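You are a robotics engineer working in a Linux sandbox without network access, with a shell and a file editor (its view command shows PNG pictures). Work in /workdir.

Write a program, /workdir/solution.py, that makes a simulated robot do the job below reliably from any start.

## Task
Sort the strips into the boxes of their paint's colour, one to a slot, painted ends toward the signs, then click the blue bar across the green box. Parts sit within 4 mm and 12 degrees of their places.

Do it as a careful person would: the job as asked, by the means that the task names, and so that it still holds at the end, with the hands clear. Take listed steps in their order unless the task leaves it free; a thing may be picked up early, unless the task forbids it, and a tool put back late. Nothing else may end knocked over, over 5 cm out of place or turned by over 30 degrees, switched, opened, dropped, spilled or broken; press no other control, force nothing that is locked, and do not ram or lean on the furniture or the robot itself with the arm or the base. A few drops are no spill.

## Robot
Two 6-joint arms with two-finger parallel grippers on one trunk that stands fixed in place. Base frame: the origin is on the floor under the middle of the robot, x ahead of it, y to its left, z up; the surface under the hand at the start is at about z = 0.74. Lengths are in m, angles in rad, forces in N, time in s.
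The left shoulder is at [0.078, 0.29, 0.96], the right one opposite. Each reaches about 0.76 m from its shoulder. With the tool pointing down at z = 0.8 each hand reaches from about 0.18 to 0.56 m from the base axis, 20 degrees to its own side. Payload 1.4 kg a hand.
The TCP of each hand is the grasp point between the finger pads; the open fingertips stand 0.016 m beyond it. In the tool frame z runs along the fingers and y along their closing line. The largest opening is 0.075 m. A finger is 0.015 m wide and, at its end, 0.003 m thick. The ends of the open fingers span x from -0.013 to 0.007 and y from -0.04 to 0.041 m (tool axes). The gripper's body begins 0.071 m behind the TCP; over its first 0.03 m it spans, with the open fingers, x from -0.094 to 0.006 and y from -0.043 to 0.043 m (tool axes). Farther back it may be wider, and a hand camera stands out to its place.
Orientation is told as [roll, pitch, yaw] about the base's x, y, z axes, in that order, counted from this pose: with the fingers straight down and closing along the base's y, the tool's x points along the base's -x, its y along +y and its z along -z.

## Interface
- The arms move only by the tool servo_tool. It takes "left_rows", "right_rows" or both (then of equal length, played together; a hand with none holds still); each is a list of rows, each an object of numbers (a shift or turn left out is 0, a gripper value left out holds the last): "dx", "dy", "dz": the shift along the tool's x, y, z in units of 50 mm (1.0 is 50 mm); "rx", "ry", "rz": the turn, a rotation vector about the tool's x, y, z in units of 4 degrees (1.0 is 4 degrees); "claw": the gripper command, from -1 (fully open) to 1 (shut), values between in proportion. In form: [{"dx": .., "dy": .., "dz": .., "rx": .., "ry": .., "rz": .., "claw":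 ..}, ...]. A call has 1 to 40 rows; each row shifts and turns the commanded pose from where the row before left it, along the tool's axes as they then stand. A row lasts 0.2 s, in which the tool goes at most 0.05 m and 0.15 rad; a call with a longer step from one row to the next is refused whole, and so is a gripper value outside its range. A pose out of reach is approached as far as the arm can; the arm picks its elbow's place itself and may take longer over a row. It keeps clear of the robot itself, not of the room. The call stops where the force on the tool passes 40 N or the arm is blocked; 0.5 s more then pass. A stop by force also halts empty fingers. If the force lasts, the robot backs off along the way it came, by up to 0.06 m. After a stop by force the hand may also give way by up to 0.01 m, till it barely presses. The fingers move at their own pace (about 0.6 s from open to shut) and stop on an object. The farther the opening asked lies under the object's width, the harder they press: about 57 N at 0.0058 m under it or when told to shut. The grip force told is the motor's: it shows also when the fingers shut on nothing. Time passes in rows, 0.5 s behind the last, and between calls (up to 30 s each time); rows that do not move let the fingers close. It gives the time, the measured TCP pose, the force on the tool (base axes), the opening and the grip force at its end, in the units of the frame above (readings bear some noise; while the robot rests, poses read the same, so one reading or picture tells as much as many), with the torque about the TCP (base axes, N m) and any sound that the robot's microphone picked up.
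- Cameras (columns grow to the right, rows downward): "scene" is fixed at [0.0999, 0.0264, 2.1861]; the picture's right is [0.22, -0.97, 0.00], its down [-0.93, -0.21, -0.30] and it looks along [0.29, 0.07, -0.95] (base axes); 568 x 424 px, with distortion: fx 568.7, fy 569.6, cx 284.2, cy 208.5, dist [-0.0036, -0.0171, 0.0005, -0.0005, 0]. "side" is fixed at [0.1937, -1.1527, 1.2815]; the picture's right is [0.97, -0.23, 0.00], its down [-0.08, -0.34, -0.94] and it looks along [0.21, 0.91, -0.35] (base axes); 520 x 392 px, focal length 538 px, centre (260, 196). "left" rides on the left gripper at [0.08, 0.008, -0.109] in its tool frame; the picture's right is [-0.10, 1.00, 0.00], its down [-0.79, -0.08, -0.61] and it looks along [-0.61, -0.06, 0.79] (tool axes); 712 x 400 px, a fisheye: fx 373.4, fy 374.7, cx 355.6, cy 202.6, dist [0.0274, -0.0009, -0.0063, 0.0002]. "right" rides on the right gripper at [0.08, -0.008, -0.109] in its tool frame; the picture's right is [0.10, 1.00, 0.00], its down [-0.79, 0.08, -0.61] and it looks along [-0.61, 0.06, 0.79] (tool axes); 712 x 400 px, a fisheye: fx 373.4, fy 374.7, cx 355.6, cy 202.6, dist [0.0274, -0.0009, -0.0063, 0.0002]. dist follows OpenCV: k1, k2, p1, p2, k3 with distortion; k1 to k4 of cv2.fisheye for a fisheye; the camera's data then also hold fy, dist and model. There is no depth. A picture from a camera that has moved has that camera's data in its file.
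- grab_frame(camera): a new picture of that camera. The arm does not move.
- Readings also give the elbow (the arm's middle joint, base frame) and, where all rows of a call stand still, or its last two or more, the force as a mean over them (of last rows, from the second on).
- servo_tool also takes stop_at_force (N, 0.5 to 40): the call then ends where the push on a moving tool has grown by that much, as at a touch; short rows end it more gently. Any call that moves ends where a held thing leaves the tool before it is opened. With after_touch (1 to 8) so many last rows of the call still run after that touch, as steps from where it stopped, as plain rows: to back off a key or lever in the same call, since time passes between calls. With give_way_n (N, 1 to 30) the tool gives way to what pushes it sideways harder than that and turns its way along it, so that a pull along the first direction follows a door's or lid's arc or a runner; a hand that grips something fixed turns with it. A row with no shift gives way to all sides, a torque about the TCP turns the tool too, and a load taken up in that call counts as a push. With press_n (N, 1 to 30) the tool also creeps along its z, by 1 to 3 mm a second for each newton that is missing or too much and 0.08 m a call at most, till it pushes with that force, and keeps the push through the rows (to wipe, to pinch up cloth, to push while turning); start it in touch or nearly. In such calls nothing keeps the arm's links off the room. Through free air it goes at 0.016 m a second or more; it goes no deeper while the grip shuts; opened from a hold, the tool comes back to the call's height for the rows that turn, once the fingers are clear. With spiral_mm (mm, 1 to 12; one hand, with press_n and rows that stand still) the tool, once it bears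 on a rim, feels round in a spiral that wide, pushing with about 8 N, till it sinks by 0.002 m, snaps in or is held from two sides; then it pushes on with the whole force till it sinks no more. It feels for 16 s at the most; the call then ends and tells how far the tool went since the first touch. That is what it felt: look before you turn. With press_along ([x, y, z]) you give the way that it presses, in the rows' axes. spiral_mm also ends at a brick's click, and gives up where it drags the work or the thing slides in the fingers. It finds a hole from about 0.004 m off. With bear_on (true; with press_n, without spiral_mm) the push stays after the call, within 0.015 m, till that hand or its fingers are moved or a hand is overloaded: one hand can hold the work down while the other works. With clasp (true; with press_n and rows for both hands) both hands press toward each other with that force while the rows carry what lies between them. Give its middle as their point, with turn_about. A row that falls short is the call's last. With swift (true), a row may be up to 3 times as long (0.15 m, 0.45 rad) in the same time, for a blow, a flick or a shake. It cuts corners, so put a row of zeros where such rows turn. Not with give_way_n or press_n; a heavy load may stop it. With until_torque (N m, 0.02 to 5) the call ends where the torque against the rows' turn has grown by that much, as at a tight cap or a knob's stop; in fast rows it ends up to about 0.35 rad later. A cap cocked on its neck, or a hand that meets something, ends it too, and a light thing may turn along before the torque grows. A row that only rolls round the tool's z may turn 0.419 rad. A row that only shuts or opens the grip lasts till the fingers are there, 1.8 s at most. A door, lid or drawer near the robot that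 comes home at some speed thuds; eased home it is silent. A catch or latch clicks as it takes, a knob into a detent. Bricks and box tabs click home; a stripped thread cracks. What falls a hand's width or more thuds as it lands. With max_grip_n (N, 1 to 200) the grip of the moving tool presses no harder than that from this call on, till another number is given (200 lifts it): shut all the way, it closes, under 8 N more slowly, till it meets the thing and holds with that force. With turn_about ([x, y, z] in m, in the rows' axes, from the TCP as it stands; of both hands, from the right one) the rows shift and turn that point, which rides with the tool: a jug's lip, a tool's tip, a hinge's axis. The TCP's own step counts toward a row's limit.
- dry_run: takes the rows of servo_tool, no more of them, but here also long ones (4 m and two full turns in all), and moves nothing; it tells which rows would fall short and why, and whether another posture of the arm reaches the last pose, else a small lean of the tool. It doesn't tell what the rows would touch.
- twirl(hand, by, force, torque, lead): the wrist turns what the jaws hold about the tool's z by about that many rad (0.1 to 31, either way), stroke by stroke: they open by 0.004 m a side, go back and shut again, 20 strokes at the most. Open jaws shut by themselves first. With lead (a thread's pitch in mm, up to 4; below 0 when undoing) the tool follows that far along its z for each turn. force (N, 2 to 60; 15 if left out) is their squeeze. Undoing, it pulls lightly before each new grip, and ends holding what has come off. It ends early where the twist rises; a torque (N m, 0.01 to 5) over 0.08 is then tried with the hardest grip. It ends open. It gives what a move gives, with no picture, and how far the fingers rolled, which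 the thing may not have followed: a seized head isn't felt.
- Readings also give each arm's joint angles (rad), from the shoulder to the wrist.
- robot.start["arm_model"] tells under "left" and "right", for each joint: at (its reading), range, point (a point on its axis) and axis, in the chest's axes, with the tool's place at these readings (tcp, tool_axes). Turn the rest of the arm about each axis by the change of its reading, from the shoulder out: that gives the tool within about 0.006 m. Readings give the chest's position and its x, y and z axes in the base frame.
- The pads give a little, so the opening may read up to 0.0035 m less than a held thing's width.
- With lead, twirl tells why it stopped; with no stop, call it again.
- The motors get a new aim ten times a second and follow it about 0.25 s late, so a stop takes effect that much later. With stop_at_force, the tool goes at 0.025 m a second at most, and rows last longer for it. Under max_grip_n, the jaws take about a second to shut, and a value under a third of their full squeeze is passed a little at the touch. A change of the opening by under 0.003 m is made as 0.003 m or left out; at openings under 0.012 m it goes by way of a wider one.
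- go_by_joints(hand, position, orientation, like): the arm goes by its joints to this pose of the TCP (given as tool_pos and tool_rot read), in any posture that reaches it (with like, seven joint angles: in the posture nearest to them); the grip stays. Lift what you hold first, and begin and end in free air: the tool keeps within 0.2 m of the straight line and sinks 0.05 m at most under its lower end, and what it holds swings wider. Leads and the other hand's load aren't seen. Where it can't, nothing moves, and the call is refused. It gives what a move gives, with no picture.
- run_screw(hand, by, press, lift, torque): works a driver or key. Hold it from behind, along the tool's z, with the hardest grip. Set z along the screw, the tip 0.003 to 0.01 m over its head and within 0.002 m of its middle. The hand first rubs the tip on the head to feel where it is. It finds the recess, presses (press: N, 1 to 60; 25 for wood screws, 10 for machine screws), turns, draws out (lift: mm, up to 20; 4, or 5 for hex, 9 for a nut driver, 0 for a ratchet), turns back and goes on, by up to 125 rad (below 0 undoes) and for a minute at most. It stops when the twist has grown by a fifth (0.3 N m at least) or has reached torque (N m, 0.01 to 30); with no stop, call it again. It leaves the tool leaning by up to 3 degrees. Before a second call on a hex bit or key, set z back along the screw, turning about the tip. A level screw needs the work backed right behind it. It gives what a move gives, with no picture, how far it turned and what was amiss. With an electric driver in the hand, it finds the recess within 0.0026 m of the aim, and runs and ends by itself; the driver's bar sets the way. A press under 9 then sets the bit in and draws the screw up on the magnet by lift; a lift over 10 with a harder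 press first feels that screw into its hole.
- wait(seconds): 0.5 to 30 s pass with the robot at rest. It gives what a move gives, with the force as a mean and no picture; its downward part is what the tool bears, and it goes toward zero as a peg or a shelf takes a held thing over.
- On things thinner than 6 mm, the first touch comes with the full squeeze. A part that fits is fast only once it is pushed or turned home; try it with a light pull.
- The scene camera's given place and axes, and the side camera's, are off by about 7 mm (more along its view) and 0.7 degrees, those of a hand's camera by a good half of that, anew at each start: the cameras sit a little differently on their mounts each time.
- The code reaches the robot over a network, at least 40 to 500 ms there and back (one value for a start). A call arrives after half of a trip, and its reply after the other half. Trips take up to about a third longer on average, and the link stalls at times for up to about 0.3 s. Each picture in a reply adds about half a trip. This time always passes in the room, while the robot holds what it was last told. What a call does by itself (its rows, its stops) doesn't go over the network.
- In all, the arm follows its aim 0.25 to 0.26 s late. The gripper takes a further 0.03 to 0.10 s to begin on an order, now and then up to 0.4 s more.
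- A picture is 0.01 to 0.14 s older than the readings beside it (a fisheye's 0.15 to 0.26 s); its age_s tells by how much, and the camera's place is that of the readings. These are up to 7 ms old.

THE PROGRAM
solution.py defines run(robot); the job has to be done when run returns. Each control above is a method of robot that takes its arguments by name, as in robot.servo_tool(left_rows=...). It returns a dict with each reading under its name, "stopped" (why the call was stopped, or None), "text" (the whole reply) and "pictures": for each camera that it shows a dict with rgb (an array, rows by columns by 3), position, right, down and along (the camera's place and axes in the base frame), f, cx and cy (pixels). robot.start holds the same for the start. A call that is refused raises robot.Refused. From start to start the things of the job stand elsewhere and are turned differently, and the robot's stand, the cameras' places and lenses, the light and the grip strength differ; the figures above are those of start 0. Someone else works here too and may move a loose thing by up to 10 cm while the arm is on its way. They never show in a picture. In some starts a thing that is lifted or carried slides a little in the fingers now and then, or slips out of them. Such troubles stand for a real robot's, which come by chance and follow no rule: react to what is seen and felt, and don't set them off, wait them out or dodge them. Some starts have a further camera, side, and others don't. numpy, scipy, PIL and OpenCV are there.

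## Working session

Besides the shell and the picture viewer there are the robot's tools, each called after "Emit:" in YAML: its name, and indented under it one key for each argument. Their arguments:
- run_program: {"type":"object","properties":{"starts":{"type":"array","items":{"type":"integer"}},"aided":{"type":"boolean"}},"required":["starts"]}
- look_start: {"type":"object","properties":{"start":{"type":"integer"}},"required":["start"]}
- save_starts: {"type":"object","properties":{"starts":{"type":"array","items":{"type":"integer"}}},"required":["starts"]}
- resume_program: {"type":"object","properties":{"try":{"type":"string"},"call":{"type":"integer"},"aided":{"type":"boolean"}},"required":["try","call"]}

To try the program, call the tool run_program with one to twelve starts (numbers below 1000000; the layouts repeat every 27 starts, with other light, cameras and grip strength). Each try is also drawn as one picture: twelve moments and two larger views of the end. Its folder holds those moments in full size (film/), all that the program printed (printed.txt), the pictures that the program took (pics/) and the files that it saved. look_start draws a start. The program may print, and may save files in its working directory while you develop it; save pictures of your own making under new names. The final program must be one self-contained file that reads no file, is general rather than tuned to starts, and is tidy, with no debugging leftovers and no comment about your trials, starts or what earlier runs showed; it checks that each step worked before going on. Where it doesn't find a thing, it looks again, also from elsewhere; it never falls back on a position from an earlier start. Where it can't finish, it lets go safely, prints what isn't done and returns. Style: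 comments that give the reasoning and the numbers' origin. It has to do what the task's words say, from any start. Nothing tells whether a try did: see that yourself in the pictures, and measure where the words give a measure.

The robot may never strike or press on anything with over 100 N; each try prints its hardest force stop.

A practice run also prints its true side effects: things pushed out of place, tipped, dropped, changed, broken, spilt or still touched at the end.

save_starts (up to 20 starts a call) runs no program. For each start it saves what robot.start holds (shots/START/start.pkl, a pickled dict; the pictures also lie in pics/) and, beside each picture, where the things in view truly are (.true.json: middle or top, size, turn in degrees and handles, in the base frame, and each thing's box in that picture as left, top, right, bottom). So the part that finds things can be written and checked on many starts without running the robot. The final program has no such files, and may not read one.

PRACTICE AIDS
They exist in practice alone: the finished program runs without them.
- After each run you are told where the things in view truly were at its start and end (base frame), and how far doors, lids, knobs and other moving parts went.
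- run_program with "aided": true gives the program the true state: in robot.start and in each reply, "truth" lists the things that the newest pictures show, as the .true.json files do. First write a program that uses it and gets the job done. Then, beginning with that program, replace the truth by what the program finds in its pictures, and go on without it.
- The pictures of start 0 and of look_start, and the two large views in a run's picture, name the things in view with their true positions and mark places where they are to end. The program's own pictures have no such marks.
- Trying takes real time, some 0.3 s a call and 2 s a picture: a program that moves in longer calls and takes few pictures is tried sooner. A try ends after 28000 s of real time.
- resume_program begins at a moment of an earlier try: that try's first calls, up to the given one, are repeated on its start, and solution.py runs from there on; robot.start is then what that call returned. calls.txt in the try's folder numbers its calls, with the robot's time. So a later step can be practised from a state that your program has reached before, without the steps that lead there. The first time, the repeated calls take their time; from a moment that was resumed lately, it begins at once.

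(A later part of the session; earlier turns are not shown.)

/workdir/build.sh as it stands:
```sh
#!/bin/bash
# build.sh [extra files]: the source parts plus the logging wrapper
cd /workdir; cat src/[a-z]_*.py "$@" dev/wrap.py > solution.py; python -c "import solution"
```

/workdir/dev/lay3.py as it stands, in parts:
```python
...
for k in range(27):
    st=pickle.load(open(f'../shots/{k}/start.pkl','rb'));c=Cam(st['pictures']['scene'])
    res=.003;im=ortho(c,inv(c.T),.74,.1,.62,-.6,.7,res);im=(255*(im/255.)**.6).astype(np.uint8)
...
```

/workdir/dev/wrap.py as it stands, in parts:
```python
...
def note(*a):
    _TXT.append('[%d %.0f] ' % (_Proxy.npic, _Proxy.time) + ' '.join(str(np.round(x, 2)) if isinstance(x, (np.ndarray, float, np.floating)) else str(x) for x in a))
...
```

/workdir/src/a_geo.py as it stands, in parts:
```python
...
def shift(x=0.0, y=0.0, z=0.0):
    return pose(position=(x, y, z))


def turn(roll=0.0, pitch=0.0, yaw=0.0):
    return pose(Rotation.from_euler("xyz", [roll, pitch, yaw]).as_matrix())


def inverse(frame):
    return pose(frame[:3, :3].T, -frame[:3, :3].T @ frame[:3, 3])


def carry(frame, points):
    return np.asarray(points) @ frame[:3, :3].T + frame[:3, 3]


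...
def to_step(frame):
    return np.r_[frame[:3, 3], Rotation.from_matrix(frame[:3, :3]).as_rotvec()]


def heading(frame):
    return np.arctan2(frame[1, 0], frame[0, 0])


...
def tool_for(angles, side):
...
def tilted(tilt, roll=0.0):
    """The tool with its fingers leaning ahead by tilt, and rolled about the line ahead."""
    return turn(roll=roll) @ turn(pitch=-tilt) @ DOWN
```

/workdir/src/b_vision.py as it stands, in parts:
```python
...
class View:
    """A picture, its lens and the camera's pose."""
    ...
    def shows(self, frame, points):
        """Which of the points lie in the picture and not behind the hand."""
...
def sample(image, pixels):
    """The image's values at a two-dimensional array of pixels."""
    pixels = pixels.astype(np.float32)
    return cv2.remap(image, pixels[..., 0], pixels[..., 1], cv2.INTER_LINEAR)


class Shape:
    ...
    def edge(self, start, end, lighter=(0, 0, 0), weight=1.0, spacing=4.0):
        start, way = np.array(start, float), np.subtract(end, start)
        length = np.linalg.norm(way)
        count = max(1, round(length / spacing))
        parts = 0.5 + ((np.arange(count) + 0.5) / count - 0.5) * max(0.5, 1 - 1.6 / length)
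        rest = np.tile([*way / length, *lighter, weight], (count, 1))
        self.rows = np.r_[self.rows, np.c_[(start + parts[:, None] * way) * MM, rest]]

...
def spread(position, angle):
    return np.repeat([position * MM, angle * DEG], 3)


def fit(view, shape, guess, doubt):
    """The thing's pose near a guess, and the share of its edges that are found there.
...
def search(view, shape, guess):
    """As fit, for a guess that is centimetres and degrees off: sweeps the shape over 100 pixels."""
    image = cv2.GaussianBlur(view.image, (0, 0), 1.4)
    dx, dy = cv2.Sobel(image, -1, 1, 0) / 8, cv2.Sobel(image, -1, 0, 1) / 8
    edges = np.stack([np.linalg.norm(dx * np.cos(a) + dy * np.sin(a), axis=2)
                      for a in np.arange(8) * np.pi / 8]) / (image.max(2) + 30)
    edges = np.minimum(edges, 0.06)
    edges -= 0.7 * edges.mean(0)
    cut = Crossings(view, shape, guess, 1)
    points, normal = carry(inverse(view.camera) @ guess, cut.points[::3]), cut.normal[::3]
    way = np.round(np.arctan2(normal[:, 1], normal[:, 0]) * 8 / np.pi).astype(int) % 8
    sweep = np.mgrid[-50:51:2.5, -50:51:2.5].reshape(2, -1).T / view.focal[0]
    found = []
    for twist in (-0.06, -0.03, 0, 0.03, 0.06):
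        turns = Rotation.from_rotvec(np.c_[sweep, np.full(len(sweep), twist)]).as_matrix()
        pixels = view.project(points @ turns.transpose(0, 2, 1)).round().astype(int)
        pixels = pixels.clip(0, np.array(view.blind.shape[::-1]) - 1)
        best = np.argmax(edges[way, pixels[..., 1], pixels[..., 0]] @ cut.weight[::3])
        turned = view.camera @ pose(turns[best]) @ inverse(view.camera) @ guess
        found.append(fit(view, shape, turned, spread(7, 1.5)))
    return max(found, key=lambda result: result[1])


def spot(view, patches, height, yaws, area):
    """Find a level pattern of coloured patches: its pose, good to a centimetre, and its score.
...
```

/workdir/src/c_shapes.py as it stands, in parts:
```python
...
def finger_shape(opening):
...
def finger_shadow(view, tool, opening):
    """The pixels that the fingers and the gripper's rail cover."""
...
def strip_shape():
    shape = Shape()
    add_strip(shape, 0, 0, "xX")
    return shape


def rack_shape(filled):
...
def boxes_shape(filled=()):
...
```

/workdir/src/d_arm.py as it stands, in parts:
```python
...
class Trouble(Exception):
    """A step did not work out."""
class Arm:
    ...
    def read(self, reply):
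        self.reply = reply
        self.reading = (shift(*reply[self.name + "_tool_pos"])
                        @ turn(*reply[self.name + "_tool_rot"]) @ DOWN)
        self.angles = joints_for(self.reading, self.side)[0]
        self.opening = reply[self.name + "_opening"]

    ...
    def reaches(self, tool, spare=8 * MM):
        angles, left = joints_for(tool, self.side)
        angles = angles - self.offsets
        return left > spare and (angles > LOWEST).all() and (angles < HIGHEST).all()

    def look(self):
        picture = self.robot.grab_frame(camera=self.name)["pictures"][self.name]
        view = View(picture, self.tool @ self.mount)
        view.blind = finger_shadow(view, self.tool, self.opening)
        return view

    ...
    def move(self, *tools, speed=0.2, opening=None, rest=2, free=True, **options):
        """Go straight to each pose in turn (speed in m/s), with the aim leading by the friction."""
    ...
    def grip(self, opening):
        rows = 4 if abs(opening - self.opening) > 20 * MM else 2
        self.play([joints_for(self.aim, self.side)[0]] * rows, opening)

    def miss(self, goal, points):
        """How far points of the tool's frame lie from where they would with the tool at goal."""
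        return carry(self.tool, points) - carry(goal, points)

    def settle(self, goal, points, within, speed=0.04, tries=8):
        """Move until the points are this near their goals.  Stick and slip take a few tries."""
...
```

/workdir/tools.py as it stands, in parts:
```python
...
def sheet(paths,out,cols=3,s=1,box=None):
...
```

View /workdir/v/a.png

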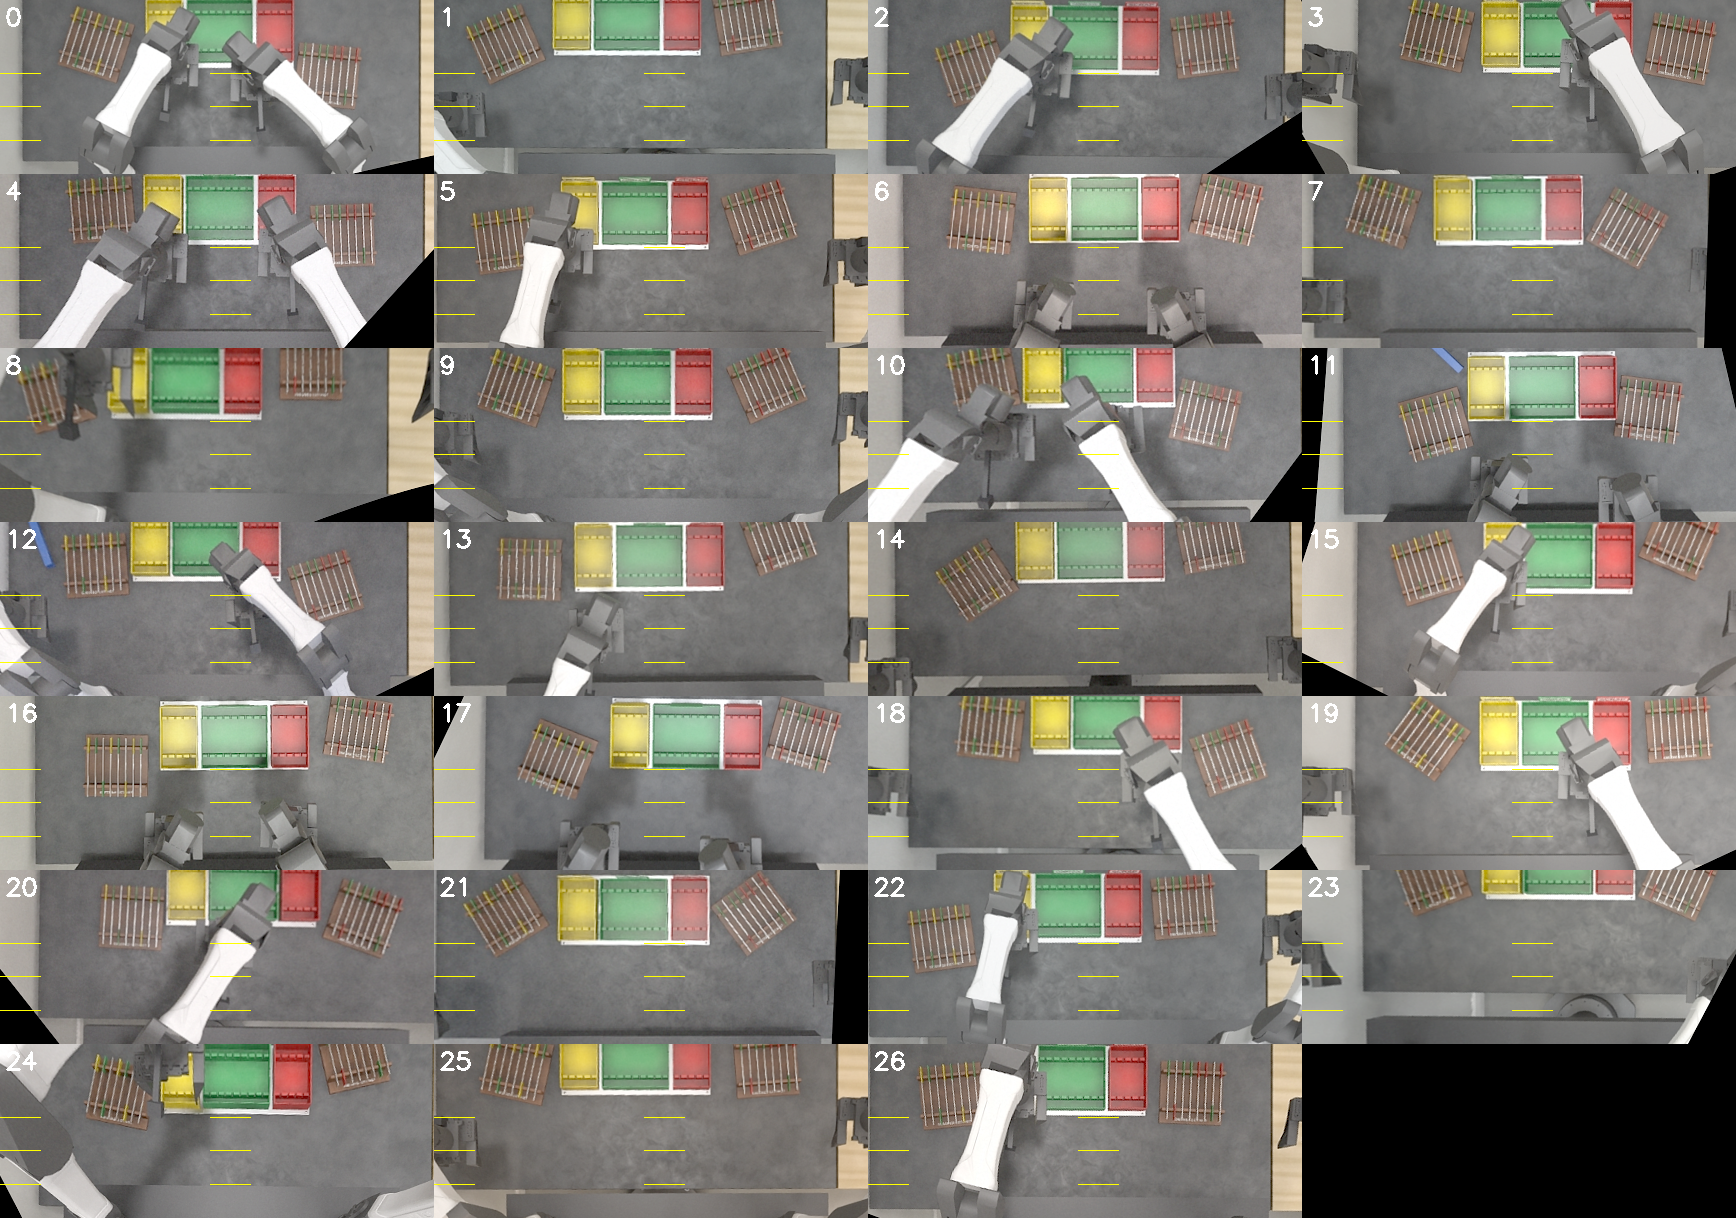

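```bash
cd /workdir/src; cat > e_job.py <<'E'

# ---------------------------------------------------------------------------------- the job

GRIP_BACK = 30 * MM  # a strip is held this far before its middle, so its near end is in view
GRIP_OPENING = 14 * MM  # the neighbours stand 21 mm away, a finger is up to 7 mm thick there
CARRY = 82 * MM  # height of a carried strip's middle: it clears the signs by 10 mm
LEAST_TILT = 20 * DEG  # from here on the camera sees both combs
GOOD_FIT = 0.55  # a right fit finds 0.8 of the edges or more, a wrong one under 0.45


def strip_grip(tilt):
    """The tool in a strip's frame: the fingertips' lowest corner is 1.5 mm above its lower edge."""
    corner = np.array([6, 0, 16.5]) * MM
    return shift(-GRIP_BACK - 2 * MM, 0, -4.5 * MM) @ tilted(tilt) @ shift(*-corner)


def on_strip(held, *xs):
    """Points along a held strip, in the tool's frame."""
    return carry(held, [[x * MM, 0, 0] for x in xs])


class Job:
    def __init__(self, robot):
        self.robot = robot
        self.arms = [Arm(robot, "left"), Arm(robot, "right")]
        self.boxes = {}  # the boxes' pose as each arm last saw it
        self.rack = {}  # the pose of each arm's rack
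        self.waiting = {}  # for each arm: y of the slot -> (colour, painted end points ahead)
        self.placed = {}  # y of the slot -> colour

    # ------------------------------------------------------------------------------ survey

    def park(self, arm):
        arm.move(shift(0.25, 0.46 * arm.side, 0.98) @ tilted(0), opening=WIDE_OPEN, rest=1)

    def viewpoint(self, arm, frame, back, aside, height, yaw=0.0):
        """A pose in reach that looks at a thing from about this place in its frame."""
        for nearer in np.arange(0, 0.3, 0.01):
            tool = frame @ shift(0, aside, height) @ turn(yaw=yaw) @ shift(-back - nearer)
            for tilt in (20, 25, 30, 35):
                if arm.reaches(tool @ tilted(tilt * DEG), 20 * MM):
                    return tool @ tilted(tilt * DEG)
        raise Trouble("no viewpoint in reach")

    def calibrate_mount(self, arm, view):
        fingers, share = fit(view, finger_shape(arm.opening), arm.tool, spread(4, 0.4))
        note('mount', arm.name, share, to_step(inverse(arm.tool) @ fingers) * 1000)
        if share < 0.7:
            return False
        arm.mount = inverse(fingers) @ view.camera
        view.camera = arm.tool @ arm.mount
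        view.blind = finger_shadow(view, arm.tool, arm.opening)
        return True

    def survey(self):
        for arm in self.arms:
            self.park(arm)
        scene = View(self.robot.grab_frame(camera="scene")["pictures"]["scene"])
        boxes, score = spot(scene, BOX_PATCHES, 25, np.arange(-12, 13, 3) * DEG, (0.2, 0.9, -0.5, 0.5))
        boxes = boxes @ shift(z=BOX_FOOT * MM)
        note('boxes', boxes[:2, 3] * 1000, score)
        sightings = []
        for arm in self.arms:
            area = (0.2, 0.8, *sorted([boxes[1, 3] + 0.2 * arm.side, 0.8 * arm.side]))
            rack, score = spot(scene, RACK_PATCHES, 15, np.arange(-45, 45, 3) * DEG, area)
            rack = rack @ shift(15 * MM)
            note('rack', rack[:2, 3] * 1000, heading(rack) / DEG, score)
            seen = boxes
            for back, aside, height, yaw in ((0.07, 0.02, 0.11, -0.5), (0.06, 0.15, 0.09, 0.0)):
                arm.move(self.viewpoint(arm, boxes, back, aside * arm.side, height, yaw * arm.side))
                view = arm.look()
                if seen is boxes and not self.calibrate_mount(arm, view):
                    raise Trouble("the fingers are not seen clearly")
                seen, share = search(view, boxes_shape(), seen)
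                note('boxes seen', share)
                sightings.append((arm, arm.angles, inverse(arm.tool) @ seen, True))
            paint = 0
            for aside in (-0.022, 0.022):
                arm.move(self.viewpoint(arm, rack, 0.05, aside, 0.10))
                view = arm.look()
                rack, share = search(view, rack_shape(RACK_SLOTS), rack)
                note('rack seen', share)
                sightings.append((arm, arm.angles, inverse(arm.tool) @ rack, False))
                paint = paint + self.paint_seen(view, rack)
            self.waiting[arm] = {y: (list(BOXES)[np.argmax(votes) // 2], np.argmax(votes) % 2 == 0)
                                 for y, votes in zip(RACK_SLOTS, paint)}
            note(paint.reshape(8, 6).round().tolist())
            self.park(arm)
        self.calibrate_joints(sightings, boxes)

    def paint_seen(self, view, rack):
        """For each slot, colour and end (far, near): how many points of that paint show."""
        colours = view.colours()
        points = np.array([[[(end * x, y, RACK_SEAT + 6) for x in range(48, 82, 3)]
                            for end in (1, -1)] for y in RACK_SLOTS]).reshape(16, -1, 3) * MM
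        pixels, shown = view.pixels(rack, points), view.shows(rack, points)
        return np.stack([(sample(colours[colour], pixels) * shown).sum(1).reshape(8, 2)
                         for colour in BOXES], 1)

    def calibrate_joints(self, sightings, boxes):
        """Find the joint offsets with which the boxes keep one place and all things lie level."""
        def misses(values):
            fixed = boxes @ shift(*values[12:14]) @ turn(yaw=values[14])
            parts = [values[:12] / 0.04, values[12:] / 0.02]
            for arm, angles, relative, is_boxes in sightings:
                offsets = values[:12].reshape(2, 6)[self.arms.index(arm)]
                seen = tool_for(angles + offsets, arm.side) @ relative
                if is_boxes:
                    parts.append(to_step(inverse(fixed) @ seen) / spread(1.5, 0.25))
                else:
                    parts.append([(seen[2, 3] - TABLE) / MM, *seen[:2, 2] / (0.25 * DEG)])
            return np.concatenate(parts)

        result = least_squares(misses, np.zeros(15), loss="soft_l1")
        note('joints', result.x * 1000, np.sqrt(np.mean(result.fun ** 2)))
        for arm, offsets in zip(self.arms, result.x[:12].reshape(2, 6)):
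            arm.offsets = offsets
        for arm, angles, relative, is_boxes in sightings:
            seen = tool_for(angles + arm.offsets, arm.side) @ relative
            (self.boxes if is_boxes else self.rack)[arm] = seen

    # ------------------------------------------------------------------------------ strips

    def see_rack(self, arm):
        view = arm.look()
        rack, share = fit(view, rack_shape(self.waiting[arm]), self.rack[arm], spread(4, 0.8))
        note('rack', share, to_step(inverse(self.rack[arm]) @ rack) * 1000)
        if share < GOOD_FIT:
            raise Trouble("the rack is not where it was")
        self.rack[arm] = rack
        return view

    def see_boxes(self, arm):
        view = arm.look()
        boxes, share = fit(view, boxes_shape(self.placed), self.boxes[arm], spread(4, 0.8))
        note('boxes', share, to_step(inverse(self.boxes[arm]) @ boxes) * 1000)
        if share < GOOD_FIT:
            raise Trouble("the boxes are not seen")
        self.boxes[arm] = boxes
        return view

    def tilt_for(self, arm, slot):
        for tilt in np.arange(LEAST_TILT, 56 * DEG, 2 * DEG):
            if arm.reaches(self.boxes[arm] @ shift(0, slot * MM, (RIM + 12) * MM) @ strip_grip(tilt)):
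                return tilt
        return np.inf

    def see_held(self, arm, view):
        guess = arm.tool @ arm.held
        doubt = np.r_[np.array([3, 1, 0.2]) * MM, np.array([0.2, 0.1, 0.7]) * DEG]
        strip, share = fit(view, strip_shape(), guess, doubt)
        note('held', share, to_step(inverse(guess) @ strip) * 1000)
        arm.held = inverse(arm.tool) @ strip

    def pick(self, arm, slot, tilt):
        def above(height):
            return self.rack[arm] @ shift(0, slot * MM, (RACK_SEAT + height) * MM) @ strip_grip(tilt)

        points = on_strip(inverse(strip_grip(tilt)), -COMB, COMB)
        arm.move(above(56), above(22), opening=GRIP_OPENING)
        self.see_rack(arm)
        arm.move(above(0), speed=0.05)
        ok = arm.settle(above(0), points, np.array([2, 1, 1]) * MM)
        note('at strip', ok, arm.miss(above(0), points) * 1000)
        arm.grip(0)
        view = self.see_rack(arm)
        arm.held = inverse(arm.tool) @ self.rack[arm] @ shift(0, slot * MM, RACK_SEAT * MM)
        note('grip', arm.opening * 1000, to_step(strip_grip(tilt) @ arm.held) * 1000)
        self.see_held(arm, view)
        del self.waiting[arm][slot]
        arm.move(shift(z=15 * MM) @ arm.tool, speed=0.05, rest=1)
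        arm.move(shift(z=41 * MM) @ arm.tool, rest=1)

    def place(self, arm, slot, colour):
        def at(x, height, dip=0.0):
            return (self.boxes[arm] @ shift(x * MM, slot * MM, height * MM) @ turn(pitch=dip)
                    @ inverse(arm.held))

        def check(name, goal):
            note(name, arm.miss(goal, on_strip(arm.held, -COMB, COMB)).ravel() * 1000, arm.reply[arm.name + '_force'])

        fine = np.array([1.2, 0.8, 1.2]) * MM
        dip = 3.5 * DEG
        arm.move(at(-25, CARRY / MM - BOX_FOOT), at(-10, RIM + 20))
        self.see_held(arm, self.see_boxes(arm))
        ends = on_strip(arm.held, -COMB, COMB)
        arm.move(at(-3, RIM + 14, dip), speed=0.06)
        arm.move(at(-3, RIM + 6, dip), speed=0.04)
        check('dipped', at(-3, RIM + 6, dip))
        self.see_held(arm, self.see_boxes(arm))
        arm.settle(at(1, RIM + 5, dip), ends, fine)
        check('ahead', at(1, RIM + 5, dip))
        arm.move(at(0.5, RIM - 1), speed=0.03)
        check('level', at(0.5, RIM - 1))
        self.see_held(arm, self.see_boxes(arm))
        arm.settle(at(0, RIM - 2), ends, fine)
        check('over', at(0, RIM - 2))
        arm.move(at(0, BOX_SEAT), speed=0.03, free=False)
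        check('seat', at(0, BOX_SEAT))
        self.see_held(arm, self.see_boxes(arm))
        check('seat', at(0, BOX_SEAT))
        arm.grip(GRIP_OPENING - 2 * MM)
        arm.held = None
        self.placed[slot] = colour
        arm.move(shift(z=20 * MM) @ arm.tool, speed=0.06, rest=1)
        self.see_boxes(arm)
        arm.move(shift(-0.02, 0, 40 * MM) @ arm.tool, rest=1)
E
cat > ../dev/t_run.py <<'E'


def run(robot):
    job = Job(robot)
    job.survey()
    for arm, todo in zip(job.arms, (((0, 'yellow', 0), (1, 'green', 3), (3, 'yellow', 1)), ((0, 'green', 4), (4, 'red', 3)))):
        for i, colour, j in todo:
            slot = BOX_SLOTS[colour][j]; tilt = job.tilt_for(arm, slot)
            note('=====', arm.name, colour, j, tilt / DEG)
            job.pick(arm, RACK_SLOTS[i], tilt)
            job.place(arm, slot, colour)
        job.park(arm)
E
cat > ../dev/replay.py <<'E'
"""replay.py RUN: feeds a logged try to solution.py's _run"""
import pickle,sys,cv2,numpy as np
sys.path.insert(0,'/workdir')
def load(run):
    L=pickle.load(open(f'/workdir/runs/{run}/log.pkl','rb'))
    for n,k,d in L[1:]:
        for p in (d.get('pictures') or {}).values():p['rgb']=cv2.imdecode(p['rgb'],1)
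    return L
class Fake:
    class Refused(Exception):pass
    def __init__(s,L):s.L=L;s.i=0;s.start=L[0][2]
    def __getattr__(s,n):
        def f(**k):
            s.i+=1
            assert s.L[s.i][0]==n,(s.i,n,s.L[s.i][0]);return s.L[s.i][2]
        return f
E
cd ..; ./build.sh dev/t_run.py; cat > /tmp/a.py <<'E'
import sys,time;sys.path+=['/workdir','/workdir/dev']
import solution as S,pickle,numpy as np
L=pickle.load(open('runs/005_start2/log.pkl','rb'))
t=time.time();sc=S.View(L[1]['pic']);b,s=S.spot(sc,S.BOX_PATCHES,25,np.arange(-12,13,3)*S.DEG,(.2,.9,-.5,.5));print(b[:3,3],s,time.time()-t)
r,s=S.spot(sc,S.RACK_PATCHES,15,np.arange(-45,45,3)*S.DEG,(.2,.8,.2,.8));r=r@S.shift(.015);print(r[:3,3],S.heading(r),s,time.time()-t)
class R:start=L[0]['r']
job=S.Job(R);a=job.arms[0]
for i,sh,g in((3,S.boxes_shape(),b),(13,S.rack_shape(S.RACK_SLOTS),r)):
    a.read(L[i]['r']);v=S.View(L[i]['pic'],a.tool@a.mount);v.blind=S.finger_shadow(v,a.tool,a.opening)
    if i==3:job.calibrate_mount(a,v)
    T,s=S.search(v,sh,g);print(S.to_step(T),s,time.time()-t)
print(job.paint_seen(v,T).reshape(8,6).round(),S._TXT)
E
python /tmp/a.py
```

```text
[0.506 0.049 0.74 ] 0.83906764 0.22575879096984863
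[0.4153 0.3756 0.74  ] 0.3141592653589793 0.6149763 0.361006498336792
[ 0.5112  0.0359  0.7416 -0.0705  0.0352  0.0536] 0.9252825263869726 2.184565305709839
[ 0.4189  0.3932  0.7353 -0.0687  0.0048  0.3904] 0.8098275881638918 3.0131969451904297
[[ 0.  0.  0.  0.  0.  0.]
 [ 0.  0.  0.  0.  0.  0.]
 [ 0.  0. 12.  0.  0.  0.]
 [ 0.  0.  0. 12.  0.  0.]
 [12.  0.  0.  0.  0.  0.]
 [ 0.  0. 12.  0.  0.  0.]
 [ 0. 12.  0.  0.  0.  0.]
 [12.  0.  0.  0.  0.  0.]] ['[0 0] mount left 0.0 [0. 0. 0. 0. 0. 0.]']
```

```bash
cd /workdir; python - <<'E'
import re
p='src/b_vision.py';s=open(p).read()
s=s.replace("""    return max(found, key=lambda result: result[1])
""","""    # Combs repeat every slot, so the best pose has to beat its neighbours too.
    best = max(found, key=lambda result: result[1])[0]
    found += [fit(view, shape, best @ shift(y=slots * PITCH * MM), spread(3, 1))
              for slots in (-2, -1, 1, 2)]
    return max(found, key=lambda result: result[1])
""");open(p,'w').write(s)
p='src/e_job.py';s=open(p).read()
s=s.replace("""        fingers, share = fit(view, finger_shape""","""        view.blind[:] = False
        fingers, share = fit(view, finger_shape""");open(p,'w').write(s)
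E
./build.sh dev/t_run.py; python /tmp/a.py
```

```text
[0.506 0.049 0.74 ] 0.83906764 0.21724772453308105
[0.4153 0.3756 0.74  ] 0.3141592653589793 0.6149763 0.3392348289489746
[ 0.5054  0.0377  0.7434 -0.065   0.0331  0.0648] 0.9223311951213574 3.0451037883758545
[ 0.421   0.3724  0.7386 -0.0624  0.0028  0.4017] 0.9564629928190765 4.203665256500244
[[ 0.  0.  0.  0.  0.  0.]
 [ 0.  0. 12.  0.  0.  0.]
 [ 0.  0.  0. 12.  0.  0.]
 [12.  0.  0.  0.  0.  0.]
 [ 0.  0. 12.  0.  0.  0.]
 [ 0. 12.  0.  0.  0.  0.]
 [12.  0.  0.  0.  0.  0.]
 [ 0.  0. 12.  0.  0.  0.]] ['[0 0] mount left 0.91 [-5.85  0.19  3.37  8.2   1.65  9.48]']
```

Emit:
run_program:
  starts: [0,2,5]
  aided: true

```text
start 0: the program ran to its end; ended at 189 s after 151 calls; force stops 0; side effects: none; picture: runs/007_start0/film.png
truly, at the start (base frame, m): yellow-tipped strip middle [0.5, 0.486, 0.766], turned -108.0 degrees; green-tipped strip middle [0.493, 0.465, 0.766], turned -108.0 degrees; green-tipped strip middle [0.487, 0.444, 0.766], turned 72.0 degrees; yellow-tipped strip middle [0.48, 0.423, 0.766], turned -108.0 degrees; green-tipped strip middle [0.473, 0.402, 0.766], turned -108.0 degrees; yellow-tipped strip middle [0.466, 0.381, 0.766], turned 72.0 degrees; yellow-tipped strip middle [0.46, 0.36, 0.766], turned -108.0 degrees; green-tipped strip middle [0.453, 0.339, 0.766], turned -108.0 degrees; green-tipped strip middle [0.389, -0.206, 0.766], turned -96.0 degrees; red-tipped strip middle [0.386, -0.228, 0.766], turned 84.0 degrees; green-tipped strip middle [0.384, -0.25, 0.766], turned -96.0 degrees; green-tipped strip middle [0.382, -0.271, 0.766], turned -96.0 degrees; red-tipped strip middle [0.38, -0.293, 0.766], turned -96.0 degrees; red-tipped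 strip middle [0.378, -0.315, 0.766], turned -96.0 degrees; green-tipped strip middle [0.376, -0.337, 0.766], turned 84.0 degrees; red-tipped strip middle [0.373, -0.359, 0.766], turned -96.0 degrees
truly, at the end (base frame, m): yellow-tipped strip middle [0.511, 0.235, 0.766], turned -90.0 degrees; green-tipped strip middle [0.511, 0.051, 0.766], turned -90.0 degrees; green-tipped strip middle [0.486, 0.443, 0.766], turned 72.0 degrees; yellow-tipped strip middle [0.51, 0.214, 0.766], turned -90.0 degrees; green-tipped strip middle [0.473, 0.401, 0.766], turned -108.0 degrees; yellow-tipped strip middle [0.466, 0.381, 0.766], turned 72.0 degrees; yellow-tipped strip middle [0.459, 0.36, 0.766], turned -108.0 degrees; green-tipped strip middle [0.453, 0.339, 0.766], turned -108.0 degrees; green-tipped strip middle [0.509, 0.029, 0.766], turned -90.0 degrees; red-tipped strip middle [0.386, -0.228, 0.766], turned 84.0 degrees; green-tipped strip middle [0.384, -0.25, 0.766], turned -96.0 degrees; green-tipped strip middle [0.382, -0.272, 0.766], turned -96.0 degrees; red-tipped strip middle [0.511, -0.156, 0.766], turned -90.0 degrees; red-tipped strip middle [0.378, -0.316, 0.766], turned -96.0 degrees; green-tipped strip middle [0.376, -0.338, 0.766], turned 84.0 degrees; red-tipped strip middle [0.373, -0.36, 0.766], turned -96.0 degrees

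start 2: the program ran to its end; ended at 182 s after 153 calls; force stops 0; side effects: none; picture: runs/007_start2/film.png
truly, at the start (base frame, m): yellow-tipped strip middle [0.395, 0.449, 0.766], turned -70.0 degrees; green-tipped strip middle [0.402, 0.428, 0.766], turned -70.0 degrees; green-tipped strip middle [0.409, 0.407, 0.766], turned 110.0 degrees; yellow-tipped strip middle [0.417, 0.387, 0.766], turned -70.0 degrees; green-tipped strip middle [0.424, 0.366, 0.766], turned -70.0 degrees; yellow-tipped strip middle [0.431, 0.345, 0.766], turned 110.0 degrees; yellow-tipped strip middle [0.439, 0.324, 0.766], turned -70.0 degrees; green-tipped strip middle [0.446, 0.304, 0.766], turned -70.0 degrees; green-tipped strip middle [0.488, -0.242, 0.766], turned -82.0 degrees; red-tipped strip middle [0.491, -0.264, 0.766], turned 98.0 degrees; green-tipped strip middle [0.494, -0.285, 0.766], turned -82.0 degrees; green-tipped strip middle [0.497, -0.307, 0.766], turned -82.0 degrees; red-tipped strip middle [0.5, -0.329, 0.766], turned -82.0 degrees; red-tipped strip middle [0.503, -0.351, 0.766], turned -82.0 degrees; green-tipped strip middle [0.506, -0.372, 0.766], turned 98.0 degrees; red-tipped strip middle [0.509, -0.394, 0.766], turned -82.0 degrees
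truly, at the end (base frame, m): yellow-tipped strip middle [0.511, 0.236, 0.766], turned -90.0 degrees; green-tipped strip middle [0.509, 0.051, 0.766], turned -90.0 degrees; green-tipped strip middle [0.409, 0.407, 0.766], turned 110.0 degrees; yellow-tipped strip middle [0.511, 0.213, 0.766], turned -90.0 degrees; green-tipped strip middle [0.424, 0.366, 0.766], turned -70.0 degrees; yellow-tipped strip middle [0.432, 0.345, 0.766], turned 110.0 degrees; yellow-tipped strip middle [0.439, 0.324, 0.766], turned -70.0 degrees; green-tipped strip middle [0.446, 0.303, 0.766], turned -70.0 degrees; green-tipped strip middle [0.509, 0.029, 0.766], turned -90.0 degrees; red-tipped strip middle [0.491, -0.264, 0.766], turned 98.0 degrees; green-tipped strip middle [0.494, -0.286, 0.766], turned -82.0 degrees; green-tipped strip middle [0.497, -0.307, 0.766], turned -82.0 degrees; red-tipped strip middle [0.507, -0.156, 0.775], turned -89.0 degrees; red-tipped strip middle [0.503, -0.351, 0.766], turned -82.0 degrees; green-tipped strip middle [0.506, -0.373, 0.766], turned 98.0 degrees; red-tipped strip middle [0.509, -0.395, 0.766], turned -82.0 degrees

start 5: the program ran to its end; ended at 225 s after 184 calls; force stops 0; side effects: none; picture: runs/007_start5/film.png
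truly, at the start (base frame, m): yellow-tipped strip middle [0.423, 0.553, 0.766], turned -82.0 degrees; green-tipped strip middle [0.426, 0.531, 0.766], turned -82.0 degrees; green-tipped strip middle [0.429, 0.51, 0.766], turned 98.0 degrees; yellow-tipped strip middle [0.432, 0.488, 0.766], turned -82.0 degrees; green-tipped strip middle [0.435, 0.466, 0.766], turned -82.0 degrees; yellow-tipped strip middle [0.438, 0.444, 0.766], turned 98.0 degrees; yellow-tipped strip middle [0.441, 0.422, 0.766], turned -82.0 degrees; green-tipped strip middle [0.444, 0.401, 0.766], turned -82.0 degrees; green-tipped strip middle [0.479, -0.212, 0.766], turned -72.0 degrees; red-tipped strip middle [0.486, -0.233, 0.766], turned 108.0 degrees; green-tipped strip middle [0.493, -0.254, 0.766], turned -72.0 degrees; green-tipped strip middle [0.5, -0.275, 0.766], turned -72.0 degrees; red-tipped strip middle [0.506, -0.296, 0.766], turned -72.0 degrees; red-tipped strip middle [0.513, -0.317, 0.766], turned -72.0 degrees; green-tipped strip middle [0.52, -0.338, 0.766], turned 108.0 degrees; red-tipped strip middle [0.527, -0.359, 0.766], turned -72.0 degrees
truly, at the end (base frame, m): yellow-tipped strip middle [0.509, 0.286, 0.766], turned -90.0 degrees; green-tipped strip middle [0.511, 0.101, 0.766], turned -90.0 degrees; green-tipped strip middle [0.429, 0.51, 0.766], turned 98.0 degrees; yellow-tipped strip middle [0.511, 0.264, 0.766], turned -90.0 degrees; green-tipped strip middle [0.435, 0.466, 0.766], turned -82.0 degrees; yellow-tipped strip middle [0.438, 0.444, 0.766], turned 98.0 degrees; yellow-tipped strip middle [0.441, 0.422, 0.766], turned -82.0 degrees; green-tipped strip middle [0.444, 0.401, 0.766], turned -82.0 degrees; green-tipped strip middle [0.51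, 0.079, 0.766], turned -90.0 degrees; red-tipped strip middle [0.486, -0.233, 0.766], turned 108.0 degrees; green-tipped strip middle [0.493, -0.254, 0.766], turned -72.0 degrees; green-tipped strip middle [0.5, -0.275, 0.766], turned -72.0 degrees; red-tipped strip middle [0.51, -0.106, 0.766], turned -90.0 degrees; red-tipped strip middle [0.513, -0.317, 0.766], turned -72.0 degrees; green-tipped strip middle [0.52, -0.338, 0.766], turned 108.0 degrees; red-tipped strip middle [0.527, -0.359, 0.766], turned -72.0 degrees
```

```bash
cd /workdir; head -36 runs/007_start2/notes.txt | cut -c1-200; echo ...; tail -23 runs/007_start2/notes.txt; cat > dev/show.py <<'E'
import sys;sys.path+=['/workdir','/workdir/dev']
from replay import *;from tools import sheet
run=sys.argv[1];L=load(run);P=[d for n,k,d in L[1:] if d.get('pictures')]
idx=[int(x) for x in sys.argv[2].split(',')];cols=int(sys.argv[3]) if len(sys.argv)>3 else 3;s=float(sys.argv[4]) if len(sys.argv)>4 else 1
box=[int(x) for x in sys.argv[5].split(',')] if len(sys.argv)>5 else None
ims=[]
for i in idx:
    im=(255*(list(P[i-1]['pictures'].values())[0]['rgb'][...,::-1]/255.)**.75).astype(np.uint8)
    if box:im=im[box[1]:box[3],box[0]:box[2]]
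    im=cv2.resize(im,None,fx=s,fy=s,interpolation=cv2.INTER_CUBIC if s>=1 else cv2.INTER_AREA);cv2.putText(im,str(i),(4,20),0,.7,(255,0,255),2);ims.append(im)
sheet(ims,'/workdir/v/a.png',cols,1)
E
```

```text
[1 4] boxes [506.  49.] 0.84
[1 4] rack [415.27 376.64] 18.0 0.62
[2 7] mount left 0.87 [-5.75  0.16  3.21  7.    3.21  8.02]
[2 7] boxes seen 0.9
[3 11] boxes seen 0.89
[4 15] rack seen 0.96
[5 18] rack seen 0.98
[5 18] [[23.0, 0.0, 0.0, 0.0, 0.0, 0.0], [0.0, 0.0, 12.0, 0.0, 0.0, 0.0], [0.0, 0.0, 0.0, 24.0, 0.0, 0.0], [24.0, 0.0, 0.0, 0.0, 0.0, 0.0], [0.0, 0.0, 24.0, 0.0, 0.0, 0.0], [0.0, 24.0, 0.0, 0.0, 0.0, 
[5 21] rack [ 484.82 -302.65] 9.0 0.61
[6 25] mount right 0.86 [ 2.26 -0.66 -3.08  7.39  6.76 -2.18]
[6 25] boxes seen 0.91
[7 29] boxes seen 0.88
[8 33] rack seen 0.99
[9 36] rack seen 0.99
[9 36] [[0.0, 0.0, 14.0, 0.0, 0.0, 0.0], [0.0, 0.0, 0.0, 0.0, 0.0, 24.0], [0.0, 0.0, 24.0, 0.0, 0.0, 0.0], [0.0, 0.0, 24.0, 0.0, 0.0, 0.0], [0.0, 0.0, 0.0, 0.0, 24.0, 0.0], [0.0, 0.0, 0.0, 0.0, 19.0, 
[9 39] joints [ -5.7    5.55 -11.31   3.85  55.71 -54.75  18.96  10.27 -23.45 -26.01  -0.05  66.99   9.95  -0.34  17.34] 0.63
[9 39] ===== left yellow 0 20.0
[10 42] rack 0.95 [ 0.89  1.69 -0.5   4.29 -3.52  2.54]
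[10 44] at strip True [[-0.4  -0.28 -0.18]
 [-0.39 -0.33 -0.49]]
[11 46] rack 0.94 [-0.72  1.19  0.57  5.68 -1.    5.02]
[11 46] grip 1.0 [-0.72  0.52  1.19  3.04  0.02  5.39]
[11 46] held 0.96 [ 1.08 -0.25 -0.    0.04 -0.02 -3.5 ]
[12 51] boxes 0.84 [ 0.34  2.19 -1.17  1.97  1.31 -2.01]
[12 51] held 0.7 [  0.02  -0.33   0.01   0.01   0.04 -10.07]
[12 54] dipped [-2.23 -0.02 -1.25 -2.27 -0.09 -1.87] [-1.6, -0.6, 0.9]
[13 54] boxes 0.84 [-0.38 -0.52 -0.18 -1.71  4.25  3.2 ]
[13 54] held 0.64 [-0.01 -0.25  0.    0.02  0.01 -4.75]
[13 56] ahead [-0.2  -0.38 -0.63 -0.21 -0.69 -0.98] [-2.9, -0.6, 0.5]
[13 57] level [-3.5  -0.96  2.33 -3.51 -1.03  0.71] [1.3, -0.4, 5.9]
[14 57] boxes 0.84 [-0.63 -1.4  -0.61  2.39 -3.65 -5.04]
[14 57] held 0.76 [ 3.3  -0.11  0.02  0.01  0.1  -1.85]
[14 60] over [ 0.54  0.07 -0.28  0.54 -0.24 -0.04] [-3.7, -0.5, 6.7]
[14 61] seat [3.58 0.43 0.26 3.56 0.49 2.05] [-2.1, -0.1, 5.3]
[15 61] boxes 0.84 [-0.43  0.6  -0.87 -0.33  3.89  1.37]
[15 61] held 0.66 [ 0.08  0.34  0.01 -0.05  0.08  5.27]
...
[37 153] boxes 0.85 [-0.18 -0.3   1.89  0.9   0.17  0.21]
[37 155] ===== right red 3 20.0
[38 158] rack 0.98 [-0.32 -0.54 -0.04  1.88  0.7   2.92]
[38 160] at strip True [[-0.83 -0.81  0.54]
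 [-0.81 -0.96 -0.11]]
[39 161] rack 0.94 [ 0.08 -0.29  0.46 -1.04 -0.39 -1.33]
[39 161] grip 1.0 [ 0.95  0.17  0.57  1.69 -6.23  0.04]
[39 161] held 0.92 [ 0.44 -0.23 -0.02 -0.03 -0.09 -5.04]
[40 166] boxes 0.85 [ 3.93 -2.64 -2.94 -3.2   2.18 -6.85]
[40 166] held 0.73 [-0.01 -0.32 -0.01  0.01 -0.03 -4.51]
[40 169] dipped [-0.5   1.18 -0.1  -0.51  1.08 -0.23] [0.1, -0.3, 1.3]
[41 169] boxes 0.84 [-1.97  1.18 -0.4   1.14  1.74  4.94]
[41 169] held 0.84 [-0.01  0.09 -0.01 -0.   -0.05  1.56]
[41 170] ahead [ 0.49 -0.09  0.64  0.47  0.22  0.5 ] [-3.9, -1.3, -0.1]
[41 171] level [-4.24 -0.5   0.95 -4.27 -0.34 -0.8 ] [2.5, 0.1, 4.5]
[42 171] boxes 0.85 [ 0.34  0.71  0.14 -2.31 -3.09 -0.05]
[42 171] held 0.95 [ 4.83 -0.25  0.02  0.03  0.19 -7.31]
[42 174] over [ 0.72 -0.13 -0.86  0.72 -0.19 -0.17] [2.1, -0.2, 4.7]
[42 175] seat [ 0.72 -0.48  8.33  0.72 -0.29  8.9 ] [-4.2, -2.0, 23.0]
[43 175] boxes 0.85 [-1.99  0.43 -3.06  2.24  8.38  2.46]
[43 175] held 0.93 [ 3.06  0.02  0.02 -0.    0.15 -6.98]
[43 175] seat [ 5.11 -0.23 11.41  5.13 -1.09 12.9 ] [-4.2, -2.0, 23.0]
[44 177] boxes 0.81 [ 0.55  0.46  4.13  1.07 -6.18  0.96]
```

```bash
cd /workdir; for k in 0 2 5; do grep -E "=====|dipped|ahead|level|seat|held" runs/007_start$k/notes.txt | awk '{ $1="";$2="";print}' | sed -E 's/ +/ /g' | cut -c1-75 | paste -sd'|' | sed 's/=====/\n/g' | sed -E 's/held ([0-9.]+) \[ ?([-0-9.]+) ([-0-9.]+) [^]]* ([-0-9.]+) *\]/h(\1 \2 \3 \4)/g; s/\[ ?([-0-9.]+) ([-0-9.]+) ([-0-9.]+) [^]]*\] \[[^]]*, ([-0-9.]+)\]/(\1 \2 \3 F\4)/g'; done; python dev/show.py 007_start2 39,40,41,42,43,44 3 2.2 220,0,520,260
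```

```text
 
 left yellow 0 20.0| h(1.0 0.54 -0.27 -6.19)| h(0.6 -0.07 0.16 0.33)| dipped (-1.34 -0.04 -0.79 F1.0)| h(0.75 0.01 -0.03 -1.49)| ahead (0.52 -0.04 -0.09 F0.8)| level (-1.11 1.05 -0.7 F-1.6)| h(0.77 -0.02 -0.14 -0.8)| seat (-0.46 -0.09 0.02 F2.0)| h(0.87 -0.26 -0.16 -1.8)| seat (0.13 -0.17 1.52 F2.0)| 
 left green 3 20.0| h(1.0 0.2 -0.04 3.22)| h(0.75 -0.01 -0.33 -6.34)| dipped (-0.38 1.34 -1.19 F0.1)| h(0.79 -0.01 0.07 1.12)| ahead (-0.83 -0.15 -0.66 F-1.4)| level (-0.58 0.8 -0.37 F-1.0)| h(0.87 -0.02 -0.06 -0.74)| seat (0.18 0.3 0.53 F1.3)| h(0.9 -0.31 -0.02 -0.07)| seat (0.14 -0.25 1.99 F1.3)| 
 left yellow 1 20.0| h(1.0 0.24 0.08 -1.72)| h(0.56 -0.15 0. -2.69)| dipped (-1.44 0.39 -0.59 F0.7)| h(0.74 0.08 0.25 3.07)| ahead (0.36 -0.53 0.45 F-0.4)| level (-1.51 0.59 -0.92 F-1.4)| h(0.7 0.01 0.29 3.8)| seat (-0.56 0.81 0.37 F1.4)| h(0.68 2.42 0.3 7.2)| seat (2.35 0.03 1.67 F1.4)| 
 right green 4 20.0| h(0.96 0.43 0.03 -1.01)| h(0.79 -0.03 -0.23 -2.93)| dipped (-1.92 -1.23 -2.09 F0.1)| h(0.79 -0.01 0.12 0.96)| ahead (0.9 0.45 0.66 F0.4)| level (-1.2 -1.67 -1.82 F-1.1)| h(0.79 -0.01 -0.14 -1.25)| seat (-0.44 -2.07 0.36 F2.0)| h(0.95 1.54 0.18 2.44)| seat (0.27 -0.36 1.83 F2.0)| 
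 right red 3 20.0| h(0.96 1.91 -0.22 5.02)| h(0.82 -0.04 -1.04 -12.18)| dipped (-1.23 -0.1 -1.47 F0.2)| h(0.77 -0.01 0.27 3.)| ahead (-0.99 0.57 -0.09 F0.5)| level (-4.38 -0.52 2.11 F6.1)| h(0.69 2.87 0.37 0.28)| seat (4.39 -0.08 1.53 F5.5)| h(0.87 5. 0.23 -2.4)| seat (7.85 0.02 9.35 F5.5)
 
 left yellow 0 20.0| h(0.96 1.08 -0.25 -3.5)| h(0.7 0.02 -0.33 -10.07)| dipped (-2.23 -0.02 -1.25 F0.9)| h(0.64 -0.01 -0.25 -4.75)| ahead (-0.2 -0.38 -0.63 F0.5)| level (-3.5 -0.96 2.33 F5.9)| h(0.76 3.3 -0.11 -1.85)| seat (3.58 0.43 0.26 F5.3)| h(0.66 0.08 0.34 5.27)| seat (4.28 -0.04 1. F5.3)| 
 left green 3 20.0| h(0.96 0.74 -0.43 -3.05)| h(0.71 -0.02 -0.13 -3.2)| dipped (-2.69 0.6 -1.78 F-0.2)| h(0.72 0. 0.04 -0.75)| ahead (0.59 -0.59 0.34 F-1.4)| level (-1.27 1.66 -1.75 F-1.9)| h(0.87 -0.01 0.22 4.62)| seat (-0.35 2.36 0.15 F0.9)| h(0.92 1.21 -0.05 0.43)| seat (0.5 0.05 1.56 F0.9)| 
 left yellow 1 20.0| h(1.0 0.4 -0.73 -7.16)| h(0.76 0.03 0.08 -6.05)| dipped (-1.98 -0.6 -1.14 F1.0)| h(0.66 -0.05 0. -1.23)| ahead (0.22 -0.43 0.54 F0.2)| level (-3.6 0.27 1.81 F5.5)| h(0.69 -6.03 0.34 7.43)| seat (-3.96 0.32 0.86 F4.6)| h(0.71 4.44 -0.26 3.3)| seat (0.14 -0.42 1.35 F4.6)| 
 right green 4 20.0| h(0.92 0.12 -0.03 -2.07)| h(0.75 -0.01 -0.65 -11.02)| dipped (-0.91 -0.45 -1.59 F0.2)| h(0.86 0.04 -0.19 -3.01)| ahead (0.66 0.35 0.47 F-0.5)| level (-2.06 -0.87 -2.15 F-1.3)| h(0.85 0.17 0.07 0.79)| seat (-0.69 -0.66 0.18 F0.3)| h(0.92 0.39 0.27 3.39)| seat (0.03 -0.39 1.62 F0.3)| 
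 right red 3 20.0| h(0.92 0.44 -0.23 -5.04)| h(0.73 -0.01 -0.32 -4.51)| dipped (-0.5 1.18 -0.1 F1.3)| h(0.84 -0.01 0.09 1.56)| ahead (0.49 -0.09 0.64 F-0.1)| level (-4.24 -0.5 0.95 F4.5)| h(0.95 4.83 -0.25 -7.31)| seat (0.72 -0.48 8.33 F23.0)| h(0.93 3.06 0.02 -6.98)| seat (5.11 -0.23 11.41 F23.0)
 
 left yellow 0 20.0| h(1.0 2.03 0.28 -0.67)| h(0.77 0. -0.16 -4.67)| dipped (-0.64 0.01 -0.01 F1.6)| h(0.78 0.04 0.09 2.17)| ahead (0.27 0.49 0.13 F0.1)| level (-3.61 -0.34 1.57 F5.0)| h(0.66 3.53 -0.05 1.53)| seat (2.75 -0.68 1.41 F4.9)| h(0.77 0.4 -0.3 -4.38)| seat (4.11 -0.05 2.38 F4.9)| 
 left green 3 20.0| h(1.0 0.22 -0.08 1.4)| h(0.82 -0.03 -0.21 -5.37)| dipped (-1.45 0.61 -0.86 F0.8)| h(0.82 -0.01 -0.2 -2.26)| ahead (0.41 -0.25 -0.05 F-1.0)| level (-0.84 1.12 -1.03 F-1.6)| h(0.83 0.05 0.01 0.17)| seat (0.47 0.53 1.33 F1.2)| h(0.91 -1.83 0.05 1.25)| seat (-0.92 -0.15 2.86 F1.2)| 
 left yellow 1 20.0| h(1.0 0.55 0.16 -3.83)| h(0.71 0.02 -0.12 -3.83)| dipped (-0.67 0.28 0.13 F0.1)| h(0.76 -0.01 0.08 2.83)| ahead (0.96 0.21 0.35 F-0.3)| level (-2.93 0.04 2.27 F4.3)| h(0.79 3.35 0.47 6.66)| seat (4.05 0.26 1.9 F5.0)| h(0.81 0.01 -0.12 -0.44)| seat (5.24 0.36 2.8 F5.0)| 
 right green 4 24.0| h(0.96 1.31 0.3 5.88)| h(0.75 -0.02 0.3 3.72)| dipped (-4.61 -3.15 -4.48 F1.6)| h(0.81 -0.41 -0.36 -4.02)| ahead (-6.1 -8.27 -13.51 F9.1)| level (-3.93 -4.81 -2.02 F2.0)| h(0.9 -3.18 -0.18 4.03)| seat (-2.53 -3.19 0.46 F4.4)| h(0.92 4.74 0.23 2.55)| seat (0.6 -0.42 1.9 F4.4)| 
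 right red 3 20.0| h(1.0 0.76 -0.06 2.61)| h(0.83 -0.03 -0.3 -3.88)| dipped (-1.43 0.18 -0.38 F0.5)| h(0.94 0.06 0.05 0.36)| ahead (0.91 0.55 0.05 F-0.5)| level (-3.76 -0.76 4.08 F3.8)| h(0.95 1.73 0.17 -0.91)| seat (2.35 -0.01 0.72 F4.5)| h(0.97 0.53 -0.16 -4.58)| seat (2.94 0.5 1.86 F4.5)
```

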